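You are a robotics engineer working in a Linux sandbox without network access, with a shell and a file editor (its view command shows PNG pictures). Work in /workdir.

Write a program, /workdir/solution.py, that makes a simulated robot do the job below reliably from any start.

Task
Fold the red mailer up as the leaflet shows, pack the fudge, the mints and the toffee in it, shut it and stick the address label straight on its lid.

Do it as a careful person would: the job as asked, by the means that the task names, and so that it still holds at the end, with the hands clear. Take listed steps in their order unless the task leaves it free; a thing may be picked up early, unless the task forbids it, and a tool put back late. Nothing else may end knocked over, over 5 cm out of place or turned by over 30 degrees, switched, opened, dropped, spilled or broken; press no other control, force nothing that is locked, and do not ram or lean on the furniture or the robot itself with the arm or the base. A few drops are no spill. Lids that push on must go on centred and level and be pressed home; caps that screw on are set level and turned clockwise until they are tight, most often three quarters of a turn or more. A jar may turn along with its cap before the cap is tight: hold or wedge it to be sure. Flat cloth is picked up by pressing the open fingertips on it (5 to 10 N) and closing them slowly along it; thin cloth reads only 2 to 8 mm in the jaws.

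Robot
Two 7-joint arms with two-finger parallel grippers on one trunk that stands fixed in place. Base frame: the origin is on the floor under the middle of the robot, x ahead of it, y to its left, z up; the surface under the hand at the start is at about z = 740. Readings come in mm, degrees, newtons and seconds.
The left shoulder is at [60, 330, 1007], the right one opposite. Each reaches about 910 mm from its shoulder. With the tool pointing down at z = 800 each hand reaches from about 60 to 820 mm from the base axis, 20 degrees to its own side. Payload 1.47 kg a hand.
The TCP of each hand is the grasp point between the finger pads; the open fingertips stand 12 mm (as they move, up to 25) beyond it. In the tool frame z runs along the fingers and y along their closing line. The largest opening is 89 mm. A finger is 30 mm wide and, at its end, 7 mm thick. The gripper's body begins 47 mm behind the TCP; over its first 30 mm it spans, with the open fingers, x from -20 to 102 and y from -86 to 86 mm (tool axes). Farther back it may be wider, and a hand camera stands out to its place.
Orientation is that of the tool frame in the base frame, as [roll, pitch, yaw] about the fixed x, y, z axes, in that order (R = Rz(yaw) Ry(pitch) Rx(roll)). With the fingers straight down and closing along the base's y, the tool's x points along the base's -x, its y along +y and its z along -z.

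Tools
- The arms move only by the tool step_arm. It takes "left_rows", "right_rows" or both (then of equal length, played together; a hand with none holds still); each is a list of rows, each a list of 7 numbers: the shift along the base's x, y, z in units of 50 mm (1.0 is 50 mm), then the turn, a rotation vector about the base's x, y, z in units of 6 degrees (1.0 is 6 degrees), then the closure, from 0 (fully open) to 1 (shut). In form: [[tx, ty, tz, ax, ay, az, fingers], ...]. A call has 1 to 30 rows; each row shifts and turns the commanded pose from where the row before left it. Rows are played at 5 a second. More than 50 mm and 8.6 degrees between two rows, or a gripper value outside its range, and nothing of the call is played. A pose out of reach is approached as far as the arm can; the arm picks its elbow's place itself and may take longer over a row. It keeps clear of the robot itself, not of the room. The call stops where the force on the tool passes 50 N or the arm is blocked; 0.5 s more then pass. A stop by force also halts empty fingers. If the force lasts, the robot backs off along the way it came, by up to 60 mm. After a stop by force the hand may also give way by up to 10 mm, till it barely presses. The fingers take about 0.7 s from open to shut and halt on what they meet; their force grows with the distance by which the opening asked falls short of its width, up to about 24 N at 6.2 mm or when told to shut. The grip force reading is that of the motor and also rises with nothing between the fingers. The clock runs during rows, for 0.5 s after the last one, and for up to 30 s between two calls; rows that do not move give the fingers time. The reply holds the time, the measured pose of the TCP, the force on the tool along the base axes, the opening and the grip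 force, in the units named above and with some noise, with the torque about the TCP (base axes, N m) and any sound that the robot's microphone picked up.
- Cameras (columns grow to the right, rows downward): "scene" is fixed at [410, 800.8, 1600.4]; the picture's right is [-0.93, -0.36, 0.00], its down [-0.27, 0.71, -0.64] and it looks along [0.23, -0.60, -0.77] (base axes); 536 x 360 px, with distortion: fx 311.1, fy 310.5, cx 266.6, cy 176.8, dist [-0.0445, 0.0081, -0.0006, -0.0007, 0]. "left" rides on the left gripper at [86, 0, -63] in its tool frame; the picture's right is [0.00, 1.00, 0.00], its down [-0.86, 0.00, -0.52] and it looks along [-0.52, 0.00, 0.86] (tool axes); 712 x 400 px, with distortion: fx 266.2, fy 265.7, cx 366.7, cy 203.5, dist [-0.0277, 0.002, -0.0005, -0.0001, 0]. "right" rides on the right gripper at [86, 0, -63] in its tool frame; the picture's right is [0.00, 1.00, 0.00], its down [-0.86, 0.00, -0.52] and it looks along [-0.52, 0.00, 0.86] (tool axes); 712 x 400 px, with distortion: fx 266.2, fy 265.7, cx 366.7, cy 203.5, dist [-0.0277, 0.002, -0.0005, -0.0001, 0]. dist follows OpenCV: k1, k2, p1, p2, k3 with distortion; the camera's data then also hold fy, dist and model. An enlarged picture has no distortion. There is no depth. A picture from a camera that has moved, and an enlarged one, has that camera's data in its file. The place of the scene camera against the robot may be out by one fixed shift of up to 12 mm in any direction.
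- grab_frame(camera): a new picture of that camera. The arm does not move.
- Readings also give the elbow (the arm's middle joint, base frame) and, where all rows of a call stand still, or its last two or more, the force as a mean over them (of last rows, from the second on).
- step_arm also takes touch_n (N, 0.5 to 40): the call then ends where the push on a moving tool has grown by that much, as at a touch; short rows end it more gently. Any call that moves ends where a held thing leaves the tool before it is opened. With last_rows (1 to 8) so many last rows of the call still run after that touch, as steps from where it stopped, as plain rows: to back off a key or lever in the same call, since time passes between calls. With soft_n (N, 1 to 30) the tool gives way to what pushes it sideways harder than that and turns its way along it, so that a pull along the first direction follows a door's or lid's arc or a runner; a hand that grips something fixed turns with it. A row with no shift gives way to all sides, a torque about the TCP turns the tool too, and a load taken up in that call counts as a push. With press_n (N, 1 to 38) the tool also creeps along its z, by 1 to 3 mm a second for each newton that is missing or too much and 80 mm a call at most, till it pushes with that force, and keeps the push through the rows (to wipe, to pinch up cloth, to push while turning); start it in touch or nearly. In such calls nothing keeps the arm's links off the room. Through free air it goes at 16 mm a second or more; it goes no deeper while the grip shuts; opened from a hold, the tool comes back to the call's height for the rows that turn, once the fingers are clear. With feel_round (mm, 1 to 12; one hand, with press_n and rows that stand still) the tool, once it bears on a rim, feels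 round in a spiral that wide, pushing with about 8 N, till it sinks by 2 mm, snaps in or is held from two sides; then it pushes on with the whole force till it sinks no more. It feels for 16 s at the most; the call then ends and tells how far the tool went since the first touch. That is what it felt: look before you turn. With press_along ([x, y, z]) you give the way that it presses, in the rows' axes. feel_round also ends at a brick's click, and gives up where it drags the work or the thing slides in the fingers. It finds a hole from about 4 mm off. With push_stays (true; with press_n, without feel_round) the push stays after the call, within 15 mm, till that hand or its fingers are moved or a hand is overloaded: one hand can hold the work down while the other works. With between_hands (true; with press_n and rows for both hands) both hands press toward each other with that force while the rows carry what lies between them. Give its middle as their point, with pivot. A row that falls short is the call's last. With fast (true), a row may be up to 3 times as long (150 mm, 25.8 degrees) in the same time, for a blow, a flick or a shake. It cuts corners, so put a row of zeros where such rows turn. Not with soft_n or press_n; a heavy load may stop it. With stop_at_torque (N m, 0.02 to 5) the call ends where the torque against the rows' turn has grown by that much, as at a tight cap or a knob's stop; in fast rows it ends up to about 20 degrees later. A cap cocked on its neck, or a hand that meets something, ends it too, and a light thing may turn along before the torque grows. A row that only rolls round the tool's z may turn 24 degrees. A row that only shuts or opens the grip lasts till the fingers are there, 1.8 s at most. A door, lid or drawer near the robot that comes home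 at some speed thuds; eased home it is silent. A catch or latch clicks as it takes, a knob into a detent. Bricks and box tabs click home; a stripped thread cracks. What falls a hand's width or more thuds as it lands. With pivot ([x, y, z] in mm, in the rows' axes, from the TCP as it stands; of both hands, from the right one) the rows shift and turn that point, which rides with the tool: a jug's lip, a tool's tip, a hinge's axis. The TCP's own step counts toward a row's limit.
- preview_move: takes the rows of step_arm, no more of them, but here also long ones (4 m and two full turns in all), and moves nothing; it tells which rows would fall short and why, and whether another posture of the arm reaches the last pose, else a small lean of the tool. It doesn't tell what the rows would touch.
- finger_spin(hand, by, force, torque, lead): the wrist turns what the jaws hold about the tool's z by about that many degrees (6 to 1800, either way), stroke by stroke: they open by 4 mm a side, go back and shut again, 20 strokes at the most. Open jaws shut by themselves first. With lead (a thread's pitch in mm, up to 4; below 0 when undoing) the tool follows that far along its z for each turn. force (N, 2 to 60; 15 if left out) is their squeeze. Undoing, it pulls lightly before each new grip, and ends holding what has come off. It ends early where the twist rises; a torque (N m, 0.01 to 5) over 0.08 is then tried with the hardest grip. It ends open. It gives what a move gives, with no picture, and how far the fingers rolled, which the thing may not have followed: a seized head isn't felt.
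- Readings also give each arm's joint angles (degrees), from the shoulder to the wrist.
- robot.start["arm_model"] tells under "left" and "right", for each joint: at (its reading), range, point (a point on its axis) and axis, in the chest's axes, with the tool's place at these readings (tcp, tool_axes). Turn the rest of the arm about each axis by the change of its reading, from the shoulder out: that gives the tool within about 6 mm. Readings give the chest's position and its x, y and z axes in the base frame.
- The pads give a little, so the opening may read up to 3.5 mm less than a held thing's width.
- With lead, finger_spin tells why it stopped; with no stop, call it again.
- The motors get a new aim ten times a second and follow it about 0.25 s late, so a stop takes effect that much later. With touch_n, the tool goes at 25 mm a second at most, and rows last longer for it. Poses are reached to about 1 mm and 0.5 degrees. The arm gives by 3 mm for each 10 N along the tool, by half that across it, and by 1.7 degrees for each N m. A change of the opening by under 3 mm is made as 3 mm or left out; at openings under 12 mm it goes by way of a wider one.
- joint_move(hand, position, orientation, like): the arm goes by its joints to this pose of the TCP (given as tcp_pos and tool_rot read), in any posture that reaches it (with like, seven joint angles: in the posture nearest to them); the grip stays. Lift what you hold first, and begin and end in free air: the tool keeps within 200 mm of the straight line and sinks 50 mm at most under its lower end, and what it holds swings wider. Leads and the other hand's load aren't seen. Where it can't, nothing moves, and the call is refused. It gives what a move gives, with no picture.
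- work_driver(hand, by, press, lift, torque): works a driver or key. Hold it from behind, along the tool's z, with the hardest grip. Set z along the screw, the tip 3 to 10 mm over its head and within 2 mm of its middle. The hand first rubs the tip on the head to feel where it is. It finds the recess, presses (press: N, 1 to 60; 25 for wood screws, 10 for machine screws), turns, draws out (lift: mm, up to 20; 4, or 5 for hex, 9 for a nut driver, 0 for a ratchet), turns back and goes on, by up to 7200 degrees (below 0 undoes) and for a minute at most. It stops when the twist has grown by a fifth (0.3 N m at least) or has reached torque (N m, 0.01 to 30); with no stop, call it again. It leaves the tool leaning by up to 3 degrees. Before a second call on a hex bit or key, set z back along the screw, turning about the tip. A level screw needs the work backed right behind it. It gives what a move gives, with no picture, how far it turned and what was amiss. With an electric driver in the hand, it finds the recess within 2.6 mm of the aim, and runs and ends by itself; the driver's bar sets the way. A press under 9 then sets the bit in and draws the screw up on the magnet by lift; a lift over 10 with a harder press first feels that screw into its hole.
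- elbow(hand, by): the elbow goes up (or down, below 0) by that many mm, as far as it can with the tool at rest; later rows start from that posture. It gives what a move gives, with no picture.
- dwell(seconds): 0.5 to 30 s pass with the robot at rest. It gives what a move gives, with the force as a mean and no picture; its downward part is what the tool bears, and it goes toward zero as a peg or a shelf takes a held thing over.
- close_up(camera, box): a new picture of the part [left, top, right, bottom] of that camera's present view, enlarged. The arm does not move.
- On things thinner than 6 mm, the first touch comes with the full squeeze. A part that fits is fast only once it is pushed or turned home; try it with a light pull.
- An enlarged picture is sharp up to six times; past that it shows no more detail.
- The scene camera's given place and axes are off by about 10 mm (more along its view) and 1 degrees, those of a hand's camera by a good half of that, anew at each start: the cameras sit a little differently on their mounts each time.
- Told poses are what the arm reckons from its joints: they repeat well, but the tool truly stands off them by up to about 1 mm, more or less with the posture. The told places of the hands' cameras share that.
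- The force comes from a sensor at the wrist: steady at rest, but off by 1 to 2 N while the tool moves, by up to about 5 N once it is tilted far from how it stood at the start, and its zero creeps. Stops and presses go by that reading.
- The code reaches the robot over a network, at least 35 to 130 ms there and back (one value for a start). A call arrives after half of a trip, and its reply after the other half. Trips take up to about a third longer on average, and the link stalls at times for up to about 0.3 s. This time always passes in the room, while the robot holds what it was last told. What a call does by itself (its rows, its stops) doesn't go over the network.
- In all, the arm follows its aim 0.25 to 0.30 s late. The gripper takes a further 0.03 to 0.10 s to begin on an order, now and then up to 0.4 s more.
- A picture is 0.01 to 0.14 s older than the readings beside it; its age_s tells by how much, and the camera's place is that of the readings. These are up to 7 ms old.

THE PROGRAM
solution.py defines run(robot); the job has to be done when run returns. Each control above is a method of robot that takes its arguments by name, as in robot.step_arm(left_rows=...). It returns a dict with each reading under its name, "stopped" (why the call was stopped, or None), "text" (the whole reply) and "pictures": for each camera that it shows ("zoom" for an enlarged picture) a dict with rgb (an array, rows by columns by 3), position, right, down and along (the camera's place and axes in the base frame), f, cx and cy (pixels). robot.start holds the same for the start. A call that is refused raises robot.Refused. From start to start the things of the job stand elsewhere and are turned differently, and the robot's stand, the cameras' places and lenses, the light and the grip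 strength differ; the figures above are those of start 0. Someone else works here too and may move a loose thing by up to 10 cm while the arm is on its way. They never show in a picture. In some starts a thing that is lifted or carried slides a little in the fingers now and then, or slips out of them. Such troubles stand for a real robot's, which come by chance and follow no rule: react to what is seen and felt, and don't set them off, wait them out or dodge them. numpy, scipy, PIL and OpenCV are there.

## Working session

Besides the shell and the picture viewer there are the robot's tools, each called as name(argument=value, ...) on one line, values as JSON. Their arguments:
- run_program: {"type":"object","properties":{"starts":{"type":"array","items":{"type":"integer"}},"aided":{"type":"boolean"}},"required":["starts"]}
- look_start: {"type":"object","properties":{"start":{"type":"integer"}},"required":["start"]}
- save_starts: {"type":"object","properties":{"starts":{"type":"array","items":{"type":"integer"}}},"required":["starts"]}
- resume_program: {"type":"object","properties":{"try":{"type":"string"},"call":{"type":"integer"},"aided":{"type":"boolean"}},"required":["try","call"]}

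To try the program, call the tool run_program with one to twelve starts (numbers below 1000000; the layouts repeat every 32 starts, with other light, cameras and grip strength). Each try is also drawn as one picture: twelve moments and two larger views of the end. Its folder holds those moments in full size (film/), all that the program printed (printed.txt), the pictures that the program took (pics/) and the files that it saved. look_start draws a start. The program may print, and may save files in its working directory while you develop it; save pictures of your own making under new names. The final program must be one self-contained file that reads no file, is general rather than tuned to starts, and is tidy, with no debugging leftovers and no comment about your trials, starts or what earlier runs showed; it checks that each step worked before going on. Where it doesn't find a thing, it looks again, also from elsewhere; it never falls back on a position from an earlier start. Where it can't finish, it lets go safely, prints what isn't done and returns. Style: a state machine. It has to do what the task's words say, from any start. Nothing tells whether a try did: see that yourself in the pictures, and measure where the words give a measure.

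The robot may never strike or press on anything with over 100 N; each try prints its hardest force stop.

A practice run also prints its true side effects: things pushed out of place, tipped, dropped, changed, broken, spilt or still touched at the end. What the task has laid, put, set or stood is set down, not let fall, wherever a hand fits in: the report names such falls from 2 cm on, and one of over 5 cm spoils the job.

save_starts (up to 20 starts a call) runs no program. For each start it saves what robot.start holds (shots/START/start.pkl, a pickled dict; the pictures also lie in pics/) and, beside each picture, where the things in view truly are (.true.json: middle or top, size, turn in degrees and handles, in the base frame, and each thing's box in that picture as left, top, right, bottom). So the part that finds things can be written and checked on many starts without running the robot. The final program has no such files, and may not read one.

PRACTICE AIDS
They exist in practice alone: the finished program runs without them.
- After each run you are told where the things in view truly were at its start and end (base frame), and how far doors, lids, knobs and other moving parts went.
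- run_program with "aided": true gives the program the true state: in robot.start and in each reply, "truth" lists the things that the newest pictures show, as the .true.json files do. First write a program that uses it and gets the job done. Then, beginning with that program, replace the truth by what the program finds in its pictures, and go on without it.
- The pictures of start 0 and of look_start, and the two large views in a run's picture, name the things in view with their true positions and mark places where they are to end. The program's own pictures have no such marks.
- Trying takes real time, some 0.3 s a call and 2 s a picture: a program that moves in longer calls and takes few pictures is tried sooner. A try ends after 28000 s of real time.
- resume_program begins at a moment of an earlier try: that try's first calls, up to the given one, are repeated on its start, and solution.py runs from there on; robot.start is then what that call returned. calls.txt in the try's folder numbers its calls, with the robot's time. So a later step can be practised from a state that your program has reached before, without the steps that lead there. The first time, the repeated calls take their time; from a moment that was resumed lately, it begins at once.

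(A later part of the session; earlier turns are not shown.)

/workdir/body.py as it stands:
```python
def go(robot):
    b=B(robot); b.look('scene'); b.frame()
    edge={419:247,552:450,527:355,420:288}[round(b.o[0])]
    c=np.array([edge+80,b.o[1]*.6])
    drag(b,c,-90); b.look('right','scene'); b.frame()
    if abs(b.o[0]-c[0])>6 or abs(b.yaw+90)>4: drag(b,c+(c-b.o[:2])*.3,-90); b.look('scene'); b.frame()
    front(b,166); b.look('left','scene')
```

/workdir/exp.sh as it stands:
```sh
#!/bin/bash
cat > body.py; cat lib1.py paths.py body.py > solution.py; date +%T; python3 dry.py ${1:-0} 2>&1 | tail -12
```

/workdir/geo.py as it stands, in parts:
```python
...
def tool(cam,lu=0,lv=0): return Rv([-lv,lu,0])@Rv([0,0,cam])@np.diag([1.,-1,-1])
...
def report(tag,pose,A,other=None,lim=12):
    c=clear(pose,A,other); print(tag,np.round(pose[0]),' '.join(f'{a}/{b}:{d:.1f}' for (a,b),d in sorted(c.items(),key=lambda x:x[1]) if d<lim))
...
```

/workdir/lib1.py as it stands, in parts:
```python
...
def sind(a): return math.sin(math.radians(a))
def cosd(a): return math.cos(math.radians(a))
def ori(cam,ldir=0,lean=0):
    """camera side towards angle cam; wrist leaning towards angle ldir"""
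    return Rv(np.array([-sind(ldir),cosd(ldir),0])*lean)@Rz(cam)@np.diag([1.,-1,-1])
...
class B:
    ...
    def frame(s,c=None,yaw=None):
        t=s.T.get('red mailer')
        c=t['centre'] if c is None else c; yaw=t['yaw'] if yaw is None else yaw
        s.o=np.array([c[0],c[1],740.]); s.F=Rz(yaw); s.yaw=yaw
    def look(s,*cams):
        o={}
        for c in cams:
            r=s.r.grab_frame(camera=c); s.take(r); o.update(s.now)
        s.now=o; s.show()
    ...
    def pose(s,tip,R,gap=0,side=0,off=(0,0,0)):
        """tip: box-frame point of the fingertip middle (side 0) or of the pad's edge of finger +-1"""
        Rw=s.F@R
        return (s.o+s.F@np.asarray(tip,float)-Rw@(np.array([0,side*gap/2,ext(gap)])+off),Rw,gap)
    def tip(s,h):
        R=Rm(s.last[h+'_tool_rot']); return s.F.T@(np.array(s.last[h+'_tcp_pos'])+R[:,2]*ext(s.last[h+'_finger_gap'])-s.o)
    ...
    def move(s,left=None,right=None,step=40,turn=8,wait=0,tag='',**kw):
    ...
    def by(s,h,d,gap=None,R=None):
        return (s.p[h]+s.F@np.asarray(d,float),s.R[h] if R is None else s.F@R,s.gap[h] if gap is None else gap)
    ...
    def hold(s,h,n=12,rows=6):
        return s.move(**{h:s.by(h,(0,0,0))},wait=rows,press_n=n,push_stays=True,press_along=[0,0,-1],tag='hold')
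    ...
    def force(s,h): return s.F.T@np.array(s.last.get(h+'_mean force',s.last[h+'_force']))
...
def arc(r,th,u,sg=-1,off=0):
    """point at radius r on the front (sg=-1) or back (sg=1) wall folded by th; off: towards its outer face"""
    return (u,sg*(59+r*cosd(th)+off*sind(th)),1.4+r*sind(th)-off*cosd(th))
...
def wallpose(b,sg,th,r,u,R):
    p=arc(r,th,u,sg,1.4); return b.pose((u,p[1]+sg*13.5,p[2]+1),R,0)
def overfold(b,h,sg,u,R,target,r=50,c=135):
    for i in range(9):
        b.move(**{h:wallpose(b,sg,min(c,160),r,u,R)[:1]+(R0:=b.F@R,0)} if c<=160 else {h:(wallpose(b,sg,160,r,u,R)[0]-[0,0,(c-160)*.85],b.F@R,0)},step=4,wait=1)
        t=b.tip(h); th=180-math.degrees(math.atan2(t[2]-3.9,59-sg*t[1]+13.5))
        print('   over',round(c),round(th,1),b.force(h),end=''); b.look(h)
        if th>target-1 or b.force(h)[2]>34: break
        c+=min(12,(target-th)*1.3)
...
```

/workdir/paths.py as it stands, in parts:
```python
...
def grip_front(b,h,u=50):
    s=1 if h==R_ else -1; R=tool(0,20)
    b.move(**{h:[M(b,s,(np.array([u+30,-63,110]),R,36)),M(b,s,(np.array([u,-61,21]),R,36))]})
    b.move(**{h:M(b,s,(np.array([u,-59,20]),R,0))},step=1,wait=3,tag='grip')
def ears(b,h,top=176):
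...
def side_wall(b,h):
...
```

View /workdir/start0/pics/000_scene.png

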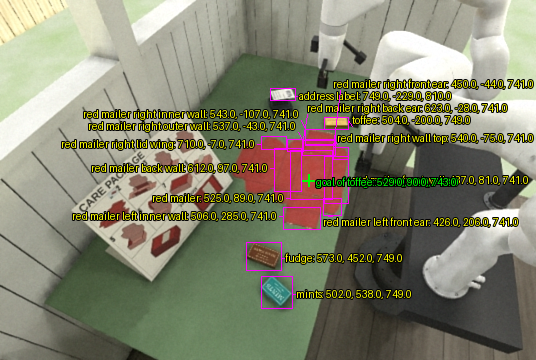

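View /workdir/pics/top0.png

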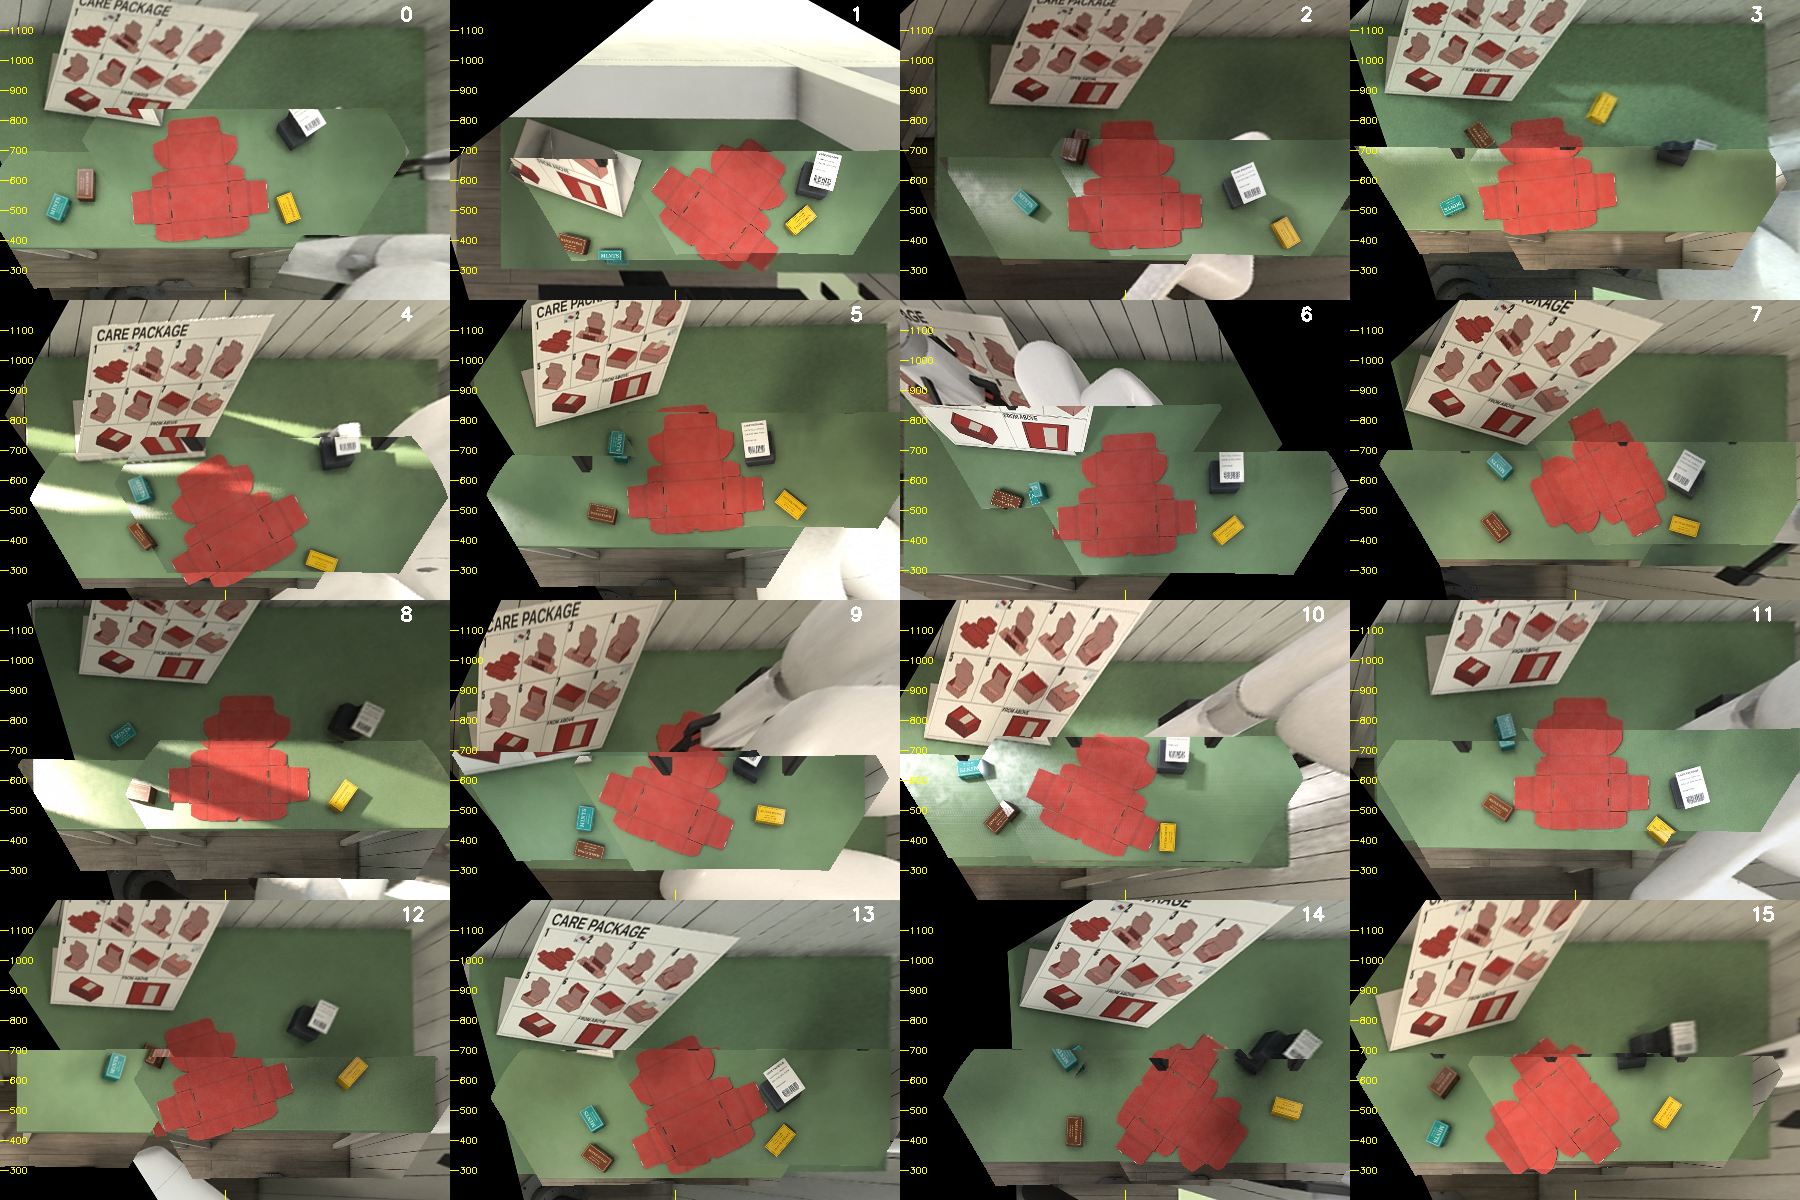

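View /workdir/pics/top1.png

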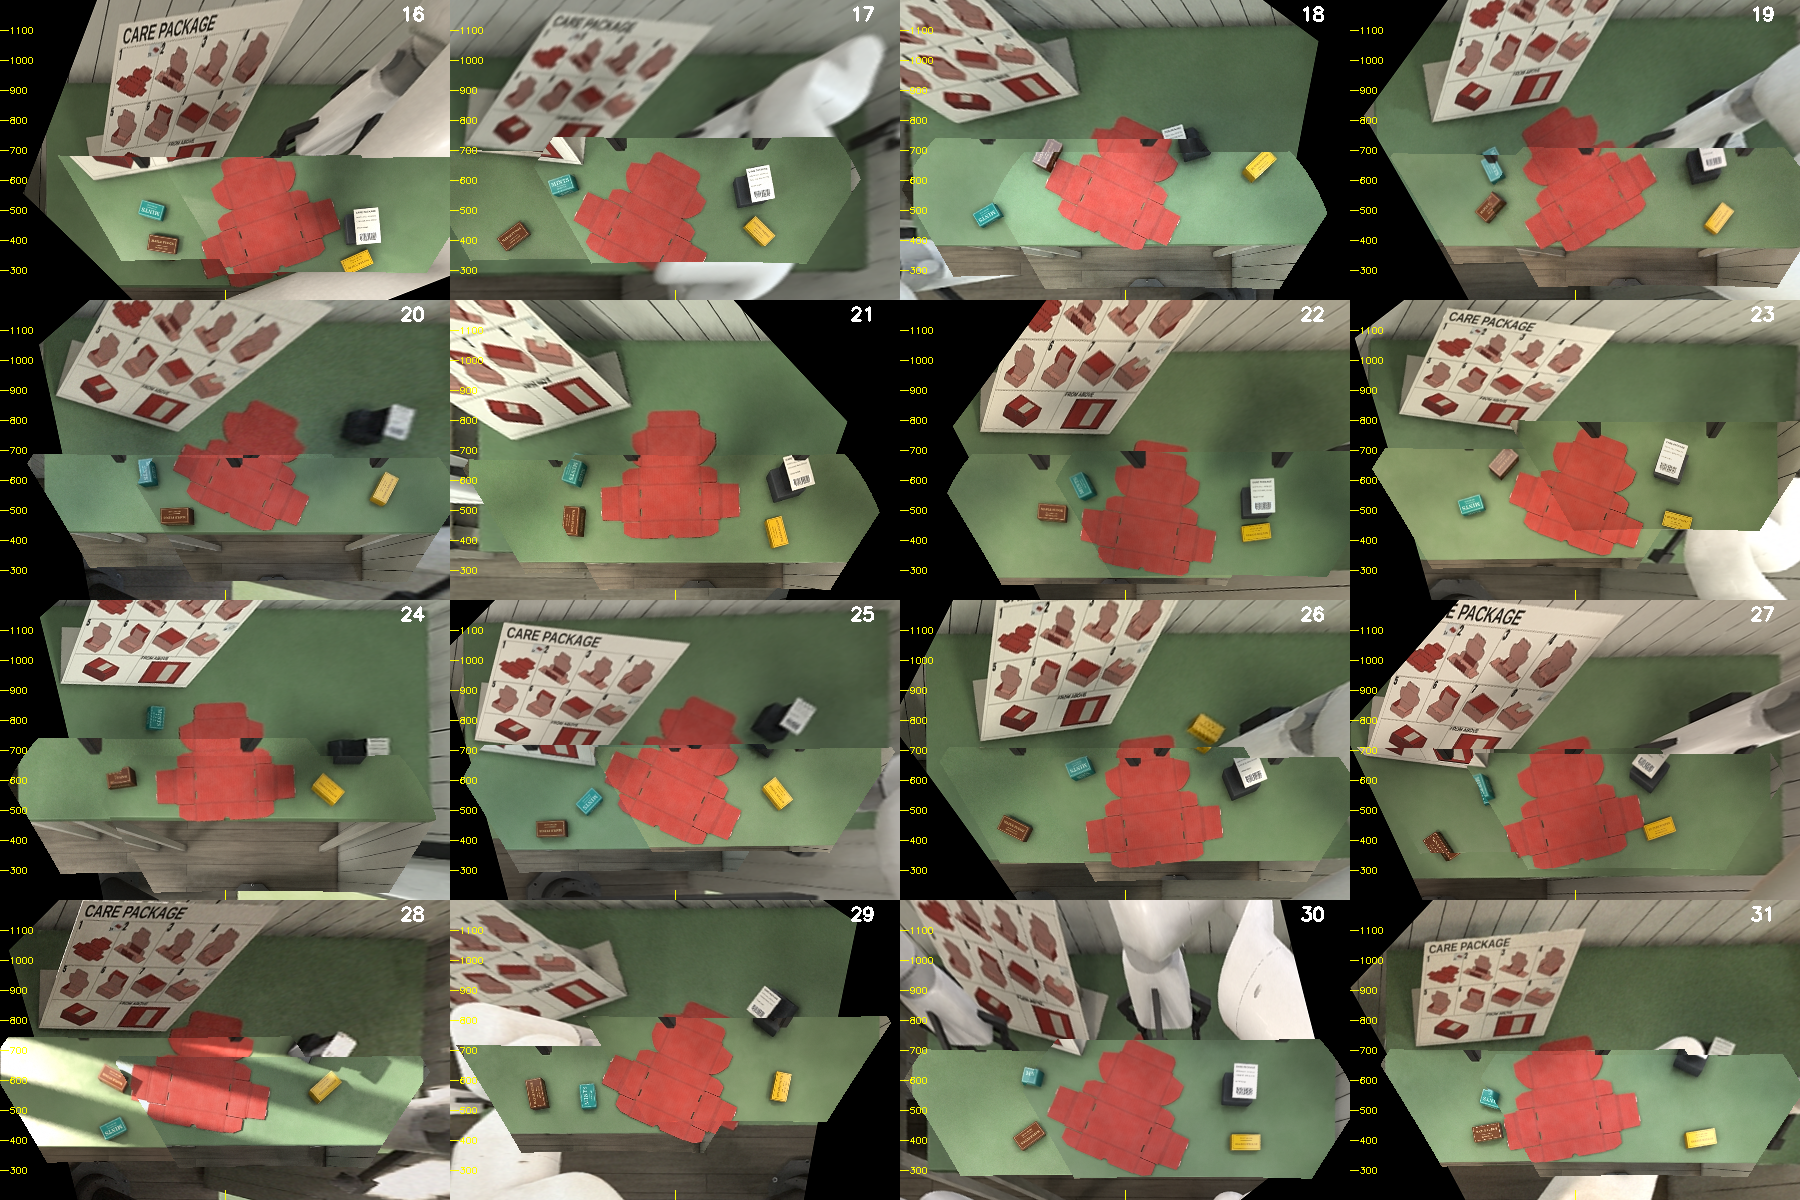

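```bash
cd /workdir && cat runs/024_start0/calls.txt | head -60 | cut -c1-120; ls runs/024_start0 runs/025_start0; cat tedge.py | head -40
```

```text
1 0.1 s grab_frame
2 3.1 s step_arm
3 4.1 s step_arm
4 6.2 s step_arm
5 7.6 s step_arm
6 9.8 s step_arm
7 10.9 s step_arm
8 11.7 s step_arm
9 11.8 s grab_frame
10 12.7 s step_arm
11 13.7 s step_arm
12 15.7 s step_arm
13 17.1 s step_arm
14 19.5 s step_arm
15 20.7 s step_arm
16 21.6 s step_arm
17 21.6 s grab_frame
18 22.5 s step_arm
19 23.5 s step_arm
20 25.6 s step_arm
21 27.1 s step_arm
22 28.4 s step_arm
23 29.8 s step_arm
24 29.8 s grab_frame
25 35.9 s step_arm
26 36.9 s step_arm
27 38.3 s step_arm
28 41.2 s step_arm
29 41.2 s grab_frame
30 43.9 s step_arm
31 44.0 s grab_frame
32 47.0 s step_arm
33 47.1 s grab_frame
34 49.1 s step_arm
35 51.4 s step_arm
36 51.4 s grab_frame
37 53.5 s step_arm
38 53.8 s grab_frame
39 56.1 s step_arm
40 56.1 s grab_frame
41 58.2 s step_arm
42 58.3 s grab_frame
43 60.1 s step_arm
44 60.2 s grab_frame
45 64.2 s step_arm
46 64.5 s grab_frame
47 68.3 s step_arm
48 70.4 s step_arm
49 70.5 s grab_frame
50 76.7 s step_arm
51 76.8 s grab_frame
52 78.8 s step_arm
53 78.9 s grab_frame
54 80.9 s step_arm
55 81.0 s grab_frame
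56 83.1 s step_arm
57 83.1 s grab_frame
58 85.2 s step_arm
59 85.2 s grab_frame
60 87.3 s step_arm
runs/024_start0:
calls.txt
film
film.png
pics
printed.txt
solution.py
state.pkl

runs/025_start0:
calls.txt
film
film.png
pics
printed.txt
solution.py
state.pkl
from vis import *
import pickle
ims=[]
for s in range(32):
    d=pickle.load(open(f'shots/{s}/start.pkl','rb'))
    ur=(-750,750);vr=(200,1200)
    o=None
    for c in ('scene','left','right'):
        p=d['pictures'][c]
        im=ortho(p,(0,0),-90,ur,vr,740,s=.3)
        if o is None: o=im
        else:
            # only pixels inside the view
            U,V=np.meshgrid(np.arange(ur[0],ur[1],1/.3),np.arange(vr[1],vr[0],-1/.3))
            q,z=project(p,np.stack([V,-U,np.full_like(U,740)],-1))
            ok=(z>50)&(q[...,0]>40)&(q[...,0]<670)&(q[...,1]>0)&(q[...,1]<270)&(np.hypot(U+p['position'][1],V-p['position'][0])<600)
            o[ok]=im[ok]
    for x in range(300,1200,100): cv2.line(o,(0,int((1200-x)*.3)),(8,int((1200-x)*.3)),(255,255,0)); cv2.putText(o,str(x),(9,int((1200-x)*.3)+3),0,.3,(255,255,0))
    cv2.line(o,(225,290),(225,300),(255,255,0))
    cv2.putText(o,str(s),(400,20),0,.6,(255,255,255),2)
    ims.append(o)
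for k in range(2):
    Image.fromarray(np.vstack([np.hstack(ims[k*16+i*4:k*16+i*4+4]) for i in range(4)])).save(f'pics/top{k}.png')
```

```bash
cd /workdir && sed -n '/^def go/,$p' runs/024_start0/solution.py; echo ------; sed -n '/^def go/,$p' runs/025_start0/solution.py; cut -c1-200 runs/024_start0/printed.txt | head -70
```

```text
def go(robot):
    b=B(robot); b.frame()
    ve=372-b.o[0]
    RB=ori(0); RA=ori(90,0,45)
    b.move(left=b.pose((-30,-63,60),RB,88.7),right=b.pose((150,215,170),RA,0))
    b.move(left=b.pose((-30,-63,7),RB,88.7)); b.move(left=b.pose((-30,-63,0),RB,88.7),step=3,wait=1)
    flat=(b.p[L],b.R[L],88.7)
    b.move(left=[turned(b,flat,(0,ve,0),(1,0,0),a) for a in (6,12,18,25)],turn=3,wait=2,tag='tilt'); b.look('left')
    b.move(right=[b.pose((120,222,108),RA,0),b.pose((70,222,62),RA,0)],step=15,tag='under'); b.look('left')
    b.move(left=[turned(b,flat,(0,ve,0),(1,0,0),a) for a in (18,12,6,0,-3)],turn=3,wait=2,tag='flat'); b.look('left')
    b.hold(L,20)
    W=[(196,114),(156,142),(108,157),(68,160),(34,155)]
    for v,z in W:
        b.move(right=b.pose((70,v,z),RA,0),step=10,wait=2,tag=f'w{v}'); b.look('left')
    b.move(right=[b.pose((70,v,z),RA,0) for v,z in W[::-1]],step=15,wait=2); b.look('left'); b.frame()
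    RS=ori(-90,180,25)
    b.move(left=[b.by(L,(0,0,60)),b.pose((-190,0,70),RS,0),b.pose((-190,0,10),RS,0)])
    b.hold(L,22); b.look('left')
    b.move(right=[b.pose((70,v,z),RA,0) for v,z in W[1:]+[(8,148),(-17,138)]],step=10,wait=2,tag=f'w'); b.look('right')
    R2=ori(90)
    def wall(th,r,u=40): return b.pose((u,59+r*cosd(th)+14+1.4,1.4+r*sind(th)+1),R2,0)
    for t in (.2,.4,.6,.8,1):
        b.move(right=b.pose((70-30*t,-17+64*t,138-92*t),ori(90,0,45*(1-t)),0),step=5,wait=2,touch_n=12,tag='slide'); b.look('right')
    for th in (130,140,148,154,160):
        b.move(right=wall(th,52),step=4,wait=2,tag=f'o{th}'); b.look('right')
    b.look('scene')
    b.move(right=[wall(t,56) for t in (150,135,120,105)]+[b.pose((60,100,70),R2,0),b.pose((240,100,110),R2,0)],step=12,wait=2); b.look('left','right')
------
def go(robot):
    b=B(robot); RA=ori(90,0,45); b.frame((450,75),-89)
    b.move(left=b.by(L,(0,0,70)),right=b.pose((240,190,130),RA,0))
    b.move(left=b.pose((-45,-10,100),ori(-90,180,20),0),right=b.pose((200,-60,140),ori(0),0)); b.look('left')
    front(b)
    RS=ori(-90,180,25)
    b.move(left=[b.by(L,(-10,0,80)),b.pose((-190,0,90),RS,0)],right=b.pose((240,100,150),RA,0)); b.look('left'); b.frame()
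    b.move(left=b.pose((-190,0,10),RS,0),right=b.pose((150,200,125),RA,0))
    b.hold(L,22)
    W=[(200,114),(156,142),(108,157),(68,160),(34,155),(8,148),(-17,138)]
    b.move(right=[b.pose((70,v,z),RA,0) for v,z in W],step=15,tag=f'w')
    R2=ori(90)
    b.move(right=b.pose((40,47,46),R2,0),step=8,tag='slide')
    overfold(b,R_,1,40,R2,157)
    b.move(right=[wallpose(b,1,t,54,40,R2) for t in (150,135,120,105)]+[b.pose((60,110,60),R2,0),b.pose((240,110,110),R2,0)],step=12,wait=2); b.look('left','right')
    b.move(left=[b.by(L,(0,0,60)),b.pose((-100,-60,240),ori(-90),0)]); b.look('left','scene')
  41.2 tilt       l [-29.9 -63.6   7.9] F[-1.  -0.5  2.8] g89.1
  TRUTH front_wall=-5 red mailer:[446.0, 74.0, 767.0],-90.0,20
  43.9 under      r [ 71.2 221.1  62.1] F[ 0.1 -0.5  0.3] g0.0
  TRUTH front_wall=-5 red mailer:[446.0, 75.0, 767.0],-90.0,20
  47.0 flat       l [-30.2 -58.3   4.1] F[-2.2  1.8  8.7] g90.1
  TRUTH back_wall=21 front_wall=2 lid=11 red mailer:[449.0, 75.0, 743.0],-89.0,2
  49.1 hold       l [-30.2 -56.7   1.7] F[-3.8  0.3 18.4] g89.8
  51.4 w196       r [ 71.2 196.  115.4] F[ 2.1  0.2 -0.8] g0.0
  TRUTH back_wall=41 front_wall=-2 lid=10 red mailer:[450.0, 76.0, 742.0],-89.0,0
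  53.5 w156       r [ 71.4 155.8 143. ] F[ 1.2  0.3 -0.7] g0.0
  TRUTH back_wall=56 front_wall=-2 lid=10 red mailer:[450.0, 75.0, 742.0],-89.0,0
  56.1 w108       r [ 70.5 108.  158.1] F[ 0.2  0.5 -0.2] g0.0
  TRUTH back_wall=73 front_wall=-2 lid=10 red mailer:[450.0, 75.0, 742.0],-89.0,0
  58.2 w68        r [ 71.   67.9 161.2] F[-0.3  0.6  0.2] g0.0
  TRUTH back_wall=87 front_wall=-2 lid=9 red mailer:[450.0, 75.0, 742.0],-89.0,0
  60.1 w34        r [ 71.1  34.1 156.3] F[0.5 0.7 0.3] g0.0
  TRUTH back_wall=100 front_wall=-2 lid=9 red mailer:[450.0, 75.0, 742.0],-89.0,0
  TRUTH back_wall=48 front_wall=-2 lid=1 red mailer:[450.0, 75.0, 742.0],-89.0,0
  70.4 hold       l [-191.2   -5.5    3.4] F[-2.3 -5.4 18.4] g0.0
  TRUTH lid=1 red mailer:[449.0, 76.0, 742.0],-88.0,0
  76.7 w          r [ 71.2 -18.  139.3] F[-0.1  0.5  0.6] g0.0
  TRUTH lid=6 red mailer:[449.0, 76.0, 742.0],-89.0,0
  78.8 slide      r [ 64.5  -4.9 121.3] F[-0.   0.2  1. ] g0.0
  TRUTH lid=6 red mailer:[449.0, 76.0, 742.0],-89.0,0
  80.9 slide      r [ 58.5   7.8 102.7] F[0.3 0.3 1.3] g0.0
  TRUTH lid=5 red mailer:[449.0, 76.0, 742.0],-89.0,0
  83.1 slide      r [53.6 20.5 84.3] F[0.3 0.4 1.5] g0.0
  TRUTH back_wall=122 lid=5 red mailer:[449.0, 76.0, 742.0],-89.0,0
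  85.2 slide      r [46.9 33.5 66.1] F[0.1 0.7 1.9] g0.0
  TRUTH back_wall=122 lid=3 red mailer:[449.0, 76.0, 742.0],-89.0,0
  87.3 slide      r [41.4 46.  48.1] F[0.8 1.7 2.1] g0.0
  TRUTH back_wall=122 lid=1 red mailer:[449.0, 76.0, 742.0],-89.0,0
  88.8 o130       r [41.2 39.3 44.2] F[0.8 2.5 1. ] g0.0
  TRUTH back_wall=130 lid=1 red mailer:[448.0, 76.0, 742.0],-89.0,0
  90.5 o140       r [40.6 34.8 39.6] F[1.3 3.5 4. ] g0.0
  TRUTH back_wall=137 Lback_ear=-2 lid=1 Rback_ear=-2 red mailer:[448.0, 76.0, 741.0],-89.0,0
  92.0 o148       r [40.1 32.6 36.9] F[3.  4.1 8.6] g0.0
  TRUTH back_wall=140 Lback_ear=-7 lid=1 Rback_ear=-7 red mailer:[448.0, 76.0, 741.0],-89.0,0
  93.5 o154       r [40.3 30.6 34.3] F[ 4.   3.8 12.3] g0.0
  TRUTH back_wall=144 Lback_ear=-15 lid=1 Rback_ear=-15 red mailer:[448.0, 76.0, 741.0],-89.0,0
  95.1 o160       r [39.9 29.6 32.3] F[ 4.5  3.4 15.6] g0.0
  TRUTH back_wall=146 Lback_ear=-22 lid=1 Rback_ear=-22 red mailer:[448.0, 76.0, 741.0],-89.0,0
  TRUTH back_wall=146 Lback_ear=-22 lid=1 Rback_ear=-22 red mailer:[448.0, 76.0, 741.0],-89.0,0
  TRUTH Lback_ear=-7 Rback_ear=-7 red mailer:[446.0, 76.0, 742.0],-89.0,0
```

View /workdir/runs/024_start0/film.png

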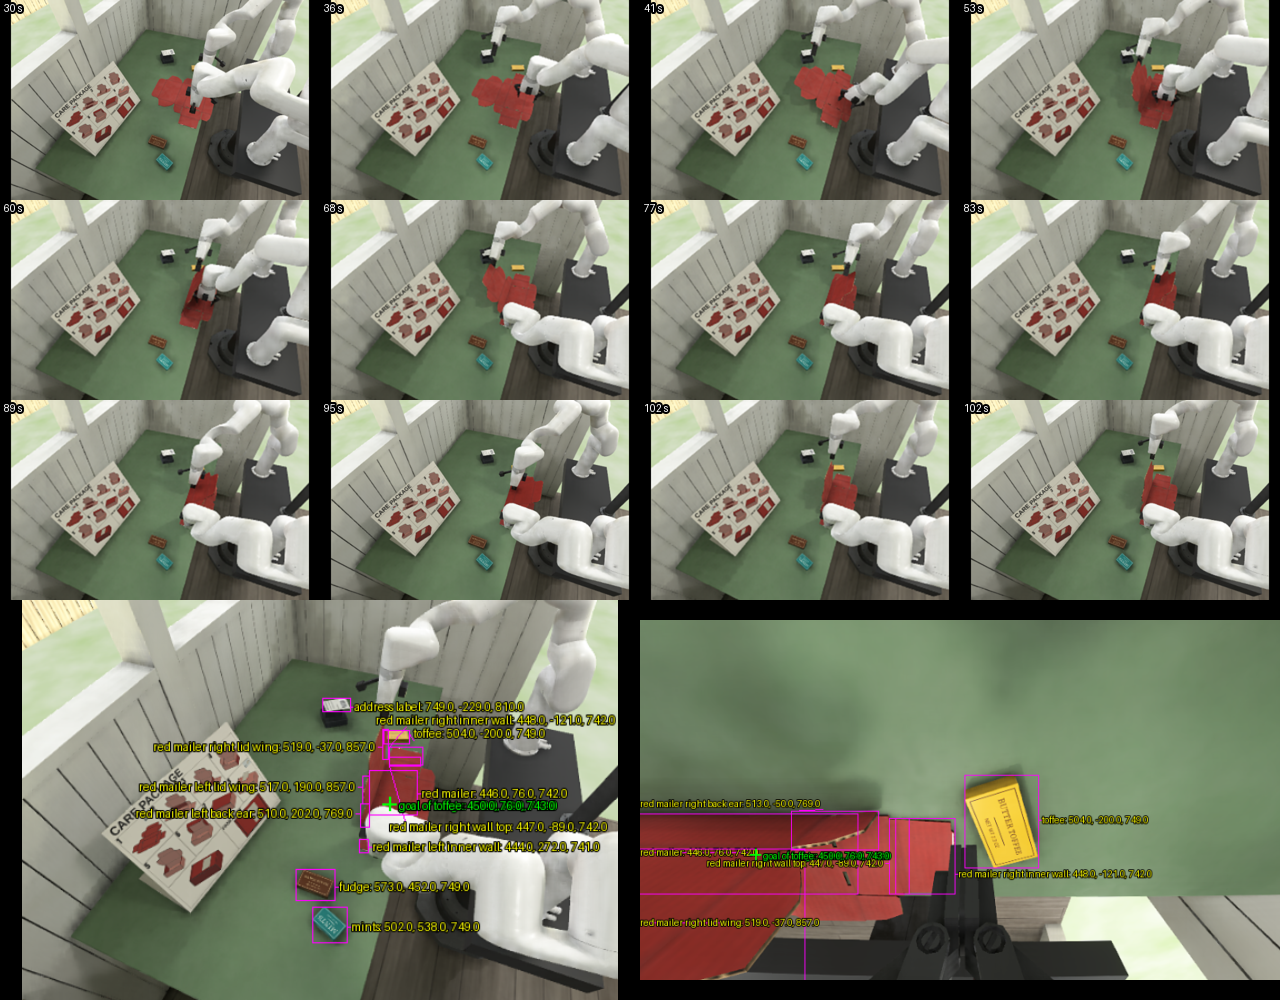

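```bash
cd /workdir && cat > /tmp/t.py <<'E'
from geo import *
for v,lv in ((18,-8),(20,-10),(16,-6)):
  for fr in (60,90,120,150,165):
    report(f'{v} {lv} {fr}',(np.array([-45,v,3.]),tool(-90,-15,lv),0),dict(back=89,front=fr),lim=9)
E
PYTHONPATH=. python3 /tmp/t.py; cut -c1-200 runs/034_start21/printed.txt | tail -32; sed -n 46,50p runs/024_start0/calls.txt
```

```text
  TRUTH  red mailer:[527.0, 19.0, 741.0],-88.0,0
   6.5 press      l [-149.7   -0.     3.4] F[-0.7 -3.1  8.2] g75.9 | r [151.    2.    3.8] F[ 1.  -2.7  8. ] g76.6
  NOTE lost
  11.5 drag       l [-149.5    4.9    2.4] F[-1.2  2.3 10.3] g75.9 | r [149.2   7.4   2.1] F[0.2 3.9 8.8] g75.9
  NOTE lost
  TRUTH  red mailer:[452.0, 14.0, 742.0],-90.0,0
  TRUTH  red mailer:[452.0, 14.0, 742.0],-90.0,0
  18.2 press      l [-149.6   -0.1    3.2] F[-1.  -3.5  8.7] g75.2 | r [149.5   0.3   3.2] F[ 1.  -2.9  8.5] g75.6
  20.1 drag       l [-149.3    5.5    3.1] F[-0.9  4.1  9.9] g75.6 | r [148.8   5.2   2.9] F[0.4 4.5 9.7] g75.6
  TRUTH  red mailer:[437.0, 12.0, 741.0],-90.0,0
  TRUTH  red mailer:[437.0, 12.0, 741.0],-90.0,0
  33.2 hold       l [-46.1  15.7   3.5] F[-3.9 -7.  19.8] g0.0
  35.3 scoop      r [  47.7 -120.8  -20.1] F[-0.2  0.1 -0.2] g0.0
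  37.4 s          r [  49.2 -117.8   -8.3] F[ 0.9 -2.5 -3.5] g0.0
  TRUTH front_wall=11 red mailer:[440.0, 11.0, 741.0],-89.0,0
  39.7 s          r [  49.6 -113.3    8.1] F[ 2.1 -3.4 -4.1] g0.0
  TRUTH front_wall=24 red mailer:[442.0, 10.0, 741.0],-88.0,0
  42.6 s          r [ 48.6 -95.3  29.8] F[ 2.  -5.1 -0.4] g0.0
  TRUTH front_wall=52 red mailer:[443.0, 10.0, 741.0],-88.0,0
  46.5 p          r [ 46.7 -38.5  38. ] F[-0.2 -2.1  2.9] g0.0
  TRUTH front_wall=121 red mailer:[444.0, 10.0, 741.0],-88.0,0
   over 140 138.5 [-1.4 -2.3  2.4]  TRUTH front_wall=131 red mailer:[444.0, 10.0, 741.0],-88.0,0
   over 152 148.8 [ 0.3 -5.   9. ]  TRUTH front_wall=141 Lfront_ear=-12 Rfront_ear=-12 red mailer:[444.0, 10.0, 741.0],-88.0,0
   over 164 156.3 [ 3.2 -7.1 19.3]  TRUTH front_wall=149 Lfront_ear=-34 Rfront_ear=-34 red mailer:[444.0, 10.0, 741.0],-88.0,0
   over 176 166.5 [ 3.9 -4.6 22.9]  TRUTH front_wall=161 Lfront_ear=-77 Rfront_ear=-77 red mailer:[444.0, 10.0, 741.0],-88.0,0
  TRUTH front_wall=88 Lfront_ear=-37 Rfront_ear=-37 red mailer:[444.0, 10.0, 741.0],-88.0,0
  TRUTH front_wall=88 Lfront_ear=-37 Rfront_ear=-37 red mailer:[444.0, 10.0, 741.0],-88.0,0
46 64.5 s grab_frame
47 68.3 s step_arm
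48 70.4 s step_arm
49 70.5 s grab_frame
50 76.7 s step_armTraceback (most recent call last):
  File "/tmp/t.py", line 1, in <module>
    from geo import *
  File "/workdir/geo.py", line 2, in <module>
    import numpy as np, math, cv2
ModuleNotFoundError: No module named 'cv2'
```

```bash
cd /workdir && echo $PYTHONPATH; cp /tmp/t.py t.py; python3 t.py
```

```text
18 -8 60 [-45.  18.   3.] block/Lwing:-3.0 block/lid:-2.9 pad/base:-2.3 pad/table:-0.7
18 -8 90 [-45.  18.   3.] block/Lwing:-3.0 block/lid:-2.9 pad/base:-2.3 pad/table:-0.7
18 -8 120 [-45.  18.   3.] block/Lwing:-3.0 block/lid:-2.9 pad/base:-2.3 pad/table:-0.7
18 -8 150 [-45.  18.   3.] block/Lwing:-3.0 block/lid:-2.9 pad/base:-2.3 pad/table:-0.7 pad/front:6.1 link/front:8.8
18 -8 165 [-45.  18.   3.] block/Lwing:-3.0 block/lid:-2.9 pad/base:-2.3 pad/table:-0.7 pad/front:2.4
20 -10 60 [-45.  20.   3.] pad/base:-2.9 pad/table:-1.2 block/Lwing:-1.2 block/lid:-1.2 cam/front:6.2
20 -10 90 [-45.  20.   3.] pad/base:-2.9 pad/table:-1.2 block/Lwing:-1.2 block/lid:-1.2
20 -10 120 [-45.  20.   3.] pad/base:-2.9 pad/table:-1.2 block/Lwing:-1.2 block/lid:-1.2
20 -10 150 [-45.  20.   3.] pad/base:-2.9 pad/table:-1.2 block/Lwing:-1.2 block/lid:-1.2 pad/front:6.9
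20 -10 165 [-45.  20.   3.] pad/base:-2.9 pad/table:-1.2 block/Lwing:-1.2 block/lid:-1.2 pad/front:3.7
16 -6 60 [-45.  16.   3.] block/Lwing:-4.7 block/lid:-4.7 pad/base:-2.1 pad/table:-0.2
16 -6 90 [-45.  16.   3.] block/Lwing:-4.7 block/lid:-4.7 pad/base:-2.1 pad/table:-0.2
16 -6 120 [-45.  16.   3.] block/Lwing:-4.7 block/lid:-4.7 pad/base:-2.1 pad/table:-0.2
16 -6 150 [-45.  16.   3.] block/Lwing:-4.7 block/lid:-4.7 pad/base:-2.1 pad/table:-0.2 pad/front:5.3 link/front:8.4
16 -6 165 [-45.  16.   3.] block/Lwing:-4.7 block/lid:-4.7 pad/base:-2.1 pad/table:-0.2 pad/front:1.0
```

```bash
cd /workdir && cat >> paths.py <<'E'
def back2(b,target=166):
    RA=ori(90,0,45); R2=ori(90)
    W=[(156,142),(108,157),(68,160),(34,155),(8,148),(-17,138)]
    b.move(right=[b.pose((70,v,z),RA,0) for v,z in W],step=15,tag='w')
    b.move(right=b.pose((40,47,46),R2,0),step=8,tag='slide')
    overfold(b,R_,1,40,R2,target)
    b.move(right=[wallpose(b,1,t,54,40,R2) for t in (150,135,120,105)]+[b.pose((60,110,60),R2,0),b.pose((120,125,130),R2,0),b.pose((240,110,150),R2,0)],step=12); b.look('right')
def front2(b,target=166):
    RH=tool(-90,-15,-10); U=45
    b.move(left=[b.by(L,(0,0,90)),b.pose((-60,-15,90),RH,0),b.pose((-45,-5,20),RH,0)],right=[b.pose((240,-40,150),ori(0),0),b.pose((U+30,-140,110),ori(0,-90,25),0)]); b.look('left','right'); b.frame()
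    b.move(left=b.pose((-45,21,11),RH,0))
    b.hold(L,25)
    def scoop(th,pre):
        lam=25; a=np.array([0,-sind(lam),cosd(lam)]); n=np.array([0,cosd(lam),sind(lam)])
        return b.pose(np.array(arc(58,th,U,-1,1.4))-15*a-(6.5-pre)*n,ori(0,-90,lam),0)
    b.move(right=[scoop(0,-10),scoop(0,0)],step=20,tag='scoop')
    b.move(right=[scoop(t,np.interp(t,[0,4,25,45],[0,3,3,0])) for t in (4,8,12,20,30,40,50,60)],step=4,wait=1,tag='s'); b.look('right')
    def push(th):
        lam=max(0,25-(th-65)*.7); p=np.array(arc(np.interp(th,[65,110],[43,50]),th,U,-1,1.4))
        return b.pose(p-6.5*np.array([0,cosd(lam),sind(lam)]),ori(0,-90,lam),0)
    b.move(right=[push(t) for t in range(70,131,10)],step=6,wait=1,tag='p'); b.look('right'); b.frame()
    def at(c): 
        p=np.array(arc(50,min(c,160),U,-1,1.4)); return b.pose(p+[0,-5,1-max(0,c-160)*.85],ori(0),0)
    c=150
    for i in range(9):
        b.move(right=at(c),step=4,wait=1)
        t=b.tip(R_); th=180-math.degrees(math.atan2(t[2]-3.9,59+t[1]+5))
        print('   over',round(c),round(th,1),b.force(R_),end=''); b.look('right')
        if th>target-1 or b.force(R_)[2]>34: break
        c+=min(12,(target-th)*1.3)
    b.move(right=[at(t) for t in (150,135,120,105,90)]+[b.pose((U,-90,60),ori(0),0),b.pose((U+60,-90,120),ori(0),0)],step=12); b.look('right')
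E
./exp.sh runs/024_start0/state.pkl <<'E'
def go(robot):
    b=B(robot); b.gap[L]=0; b.frame((449,76),-88.5)
    back2(b,168)
    front2(b,168)
    b.move(left=[b.by(L,(0,-15,10)),b.by(L,(0,-25,90))],right=b.pose((220,0,140),tool(-90,20),0)); b.look('left','right'); b.frame()
    grip_front(b,L); b.look('right'); b.frame()
    ears(b,R_); b.frame()
    side_wall(b,R_)
E
```

```text
19:11:34
dry ok: calls 77 clock 218
```

resume_program(try="024_start0", call=49, aided=true)

```text
start 0: the program ran to its end; ended at 204 s after 88 calls; force stops 0; side effects: care box front is still touched; picture: runs/035_start0/film.png
truly, at the start (base frame, mm): red mailer middle [525.0, 89.0, 741.0], turned -85.0 degrees; fudge middle [573.0, 452.0, 749.0], turned 178.0 degrees; red mailer inside top [529.0, 90.0, 743.0], turned -85.0 degrees; mints middle [502.0, 538.0, 749.0], turned -22.0 degrees; toffee middle [504.0, -200.0, 749.0], turned -159.0 degrees; address label middle [749.0, -229.0, 810.0], turned -56.0 degrees; red mailer right wall top middle [540.0, -75.0, 741.0], turned to 0.0 degrees (shut 90.0, open 0.0); red mailer right outer wall middle [537.0, -43.0, 741.0], turned to -0.0 degrees (shut 90.0, open 0.0); red mailer right inner wall middle [543.0, -107.0, 741.0], turned to 0.0 degrees (shut 90.0, open 0.0); red mailer right back ear middle [623.0, -28.0, 741.0], turned to 0.0 degrees (shut 90.0, open 0.0); red mailer right front ear middle [450.0, -44.0, 741.0], turned to -0.0 degrees (shut 90.0, open 0.0); red mailer left front ear middle [426.0, 206.0, 741.0], turned to -0.0 degrees (shut 90.0, open 0.0); red mailer right lid wing middle [710.0, -7.0, 741.0], turned to 0.0 degrees (shut 90.0, open 0.0); red mailer back wall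 middle [612.0, 97.0, 741.0], turned to -0.0 degrees (shut 90.0, open 0.0); red mailer front wall middle [437.0, 81.0, 741.0], turned to 0.0 degrees (shut 90.0, open 0.0); red mailer left inner wall middle [506.0, 285.0, 741.0], turned to 0.0 degrees (shut 90.0, open 0.0)
truly, at the end (base frame, mm): red mailer middle [442.0, 71.0, 742.0], turned -86.0 degrees; fudge middle [573.0, 452.0, 749.0], turned 178.0 degrees; red mailer inside top [446.0, 71.0, 743.0], turned -86.0 degrees; mints middle [502.0, 538.0, 749.0], turned -22.0 degrees; toffee middle [508.0, -201.0, 749.0], turned -158.0 degrees; address label middle [749.0, -229.0, 810.0], turned -56.0 degrees; red mailer left front ear middle [357.0, 185.0, 769.0], turned to -42.5 degrees (shut 90.0, open 0.0); red mailer front wall middle [383.0, 67.0, 770.0], turned to 89.9 degrees (shut 90.0, open 0.0); red mailer left outer wall middle [432.0, 203.0, 742.0], turned to 0.6 degrees (shut 90.0, open 0.0); red mailer right inner wall middle [450.0, -42.0, 805.0], turned to 64.3 degrees (shut 90.0, open 0.0); red mailer right wall top middle [452.0, -68.0, 790.0], turned to 40.3 degrees (shut 90.0, open 0.0); red mailer left wall top middle [430.0, 236.0, 742.0], turned to 0.2 degrees (shut 90.0, open 0.0); red mailer right front ear middle [416.0, -31.0, 769.0], turned to 89.5 degrees (shut 90.0, open 0.0); red mailer right lid wing middle [525.0, -37.0, 857.0], turned to 0.0 degrees (shut 90.0, open 0.0); red mailer back wall middle [505.0, 76.0, 770.0], turned to 82.3 degrees (shut 90.0, open 0.0); red mailer right outer wall middle [451.0, -50.0, 764.0], turned to 51.4 degrees (shut 90.0, open 0.0)
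truly, parts that move: red mailer right wall top turns from 90 (shut) to 0 (open) degrees: 0 at the start, -0.1 to 76.3 on the way, 40.3 at the end; red mailer right outer wall turns from 90 (shut) to 0 (open) degrees: -0 at the start, -0 to 90.5 on the way, 51.4 at the end; red mailer right inner wall turns from 90 (shut) to 0 (open) degrees: 0 at the start, 0 to 109 on the way, 64.3 at the end; red mailer right back ear turns from 90 (shut) to 0 (open) degrees: 0 at the start, -54.5 to 171.8 on the way, 89.3 at the end; red mailer right front ear turns from 90 (shut) to 0 (open) degrees: -0 at the start, -78.9 to 172 on the way, 89.5 at the end; red mailer left front ear turns from 90 (shut) to 0 (open) degrees: -0 at the start, -78.9 to 1.2 on the way, -42.5 at the end; red mailer right lid wing turns from 90 (shut) to 0 (open) degrees: 0 at the start, 0 to 0 on the way, 0 at the end; red mailer back wall turns from 90 (shut) to 0 (open) degrees: -0 at the start, -0 to 157 on the way, 82.3 at the end
ront_ear=-42 Rback_ear=95 Rfront_ear=92 Rinner_wall=14 Router_wall=90 Rwall_top=70 red mailer:[442.0, 72.0, 741.0],-86.0,0
 184.6 down       r [84.  23.1 29.4] F[-0.5 -0.7  5.2] g61.9
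  TRUTH back_wall=82 front_wall=90 Lfront_ear=-42 Rback_ear=89 Rfront_ear=91 Rinner_wall=53 Router_wall=87 Rwall_top=76 red mailer:[442.0, 71.0, 741.0],-86.0,0
  NOTE lost
 189.1 in         r [98.6 22.9 26.3] F[-3.2  0.9  2.7] g16.0
  TRUTH back_wall=83 front_wall=90 Lfront_ear=-42 Rback_ear=90 Rfront_ear=90 Rinner_wall=101 Router_wall=89 Rwall_top=72 red mailer:[442.0, 70.0, 742.0],-86.0,0
 190.4 home       r [98.5 23.1 25.8] F[-0.9  0.1  8.9] g16.0
  TRUTH back_wall=83 front_wall=90 Lfront_ear=-42 Rback_ear=90 Rfront_ear=90 Rinner_wall=99 Router_wall=89 Rwall_top=73 red mailer:[441.0, 70.0, 741.0],-86.0,0
 192.5 home       r [99.5 23.5 25.8] F[ 0.3 -0.  10.4] g11.6
  TRUTH back_wall=83 front_wall=90 Lfront_ear=-42 Rback_ear=90 Rfront_ear=90 Rinner_wall=108 Router_wall=90 Rwall_top=70 red mailer:[441.0, 71.0, 741.0],-86.0,0
 193.8 home       r [98.4 23.3 25.4] F[ 1.2 -0.3 12.1] g14.3
  TRUTH back_wall=83 front_wall=90 Lfront_ear=-42 Rback_ear=90 Rfront_ear=90 Rinner_wall=108 Router_wall=90 Rwall_top=70 red mailer:[441.0, 71.0, 741.0],-86.0,0
 195.3 home       r [99.3 23.6 25.8] F[ 2.2 -0.9 13.5] g11.2
  TRUTH back_wall=83 front_wall=90 Lfront_ear=-42 Rback_ear=90 Rfront_ear=90 Rinner_wall=108 Router_wall=90 Rwall_top=70 red mailer:[441.0, 71.0, 742.0],-86.0,0
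 196.6 home       r [98.3 23.5 25.2] F[ 2.   0.4 16.4] g15.3
  TRUTH back_wall=83 front_wall=90 Lfront_ear=-42 Rback_ear=91 Rfront_ear=90 Rinner_wall=108 Router_wall=90 Rwall_top=69 red mailer:[442.0, 71.0, 741.0],-86.0,0
 198.1 home       r [99.1 23.8 25.5] F[ 3.7 -1.5 18.7] g11.2
  TRUTH back_wall=83 front_wall=90 Lfront_ear=-42 Rback_ear=90 Rfront_ear=90 Rinner_wall=108 Router_wall=90 Rwall_top=70 red mailer:[441.0, 71.0, 741.0],-86.0,0
 199.4 home       r [98.6 24.1 26. ] F[ 0.9  0.9 13.1] g15.3
  TRUTH back_wall=83 front_wall=90 Lfront_ear=-42 Rback_ear=90 Rfront_ear=90 Rinner_wall=108 Router_wall=90 Rwall_top=70 red mailer:[442.0, 71.0, 742.0],-86.0,0
 201.0 home       r [99.5 24.  26. ] F[ 0.7  0.9 12.1] g10.5
  TRUTH back_wall=83 front_wall=90 Lfront_ear=-42 Rback_ear=90 Rfront_ear=90 Rinner_wall=109 Router_wall=90 Rwall_top=69 red mailer:[441.0, 71.0, 742.0],-86.0,0
  TRUTH back_wall=82 front_wall=90 Lfront_ear=-42 Rfront_ear=90 Rinner_wall=64 Router_wall=51 Rwall_top=40 red mailer:[442.0, 71.0, 742.0],-86.0,0
```

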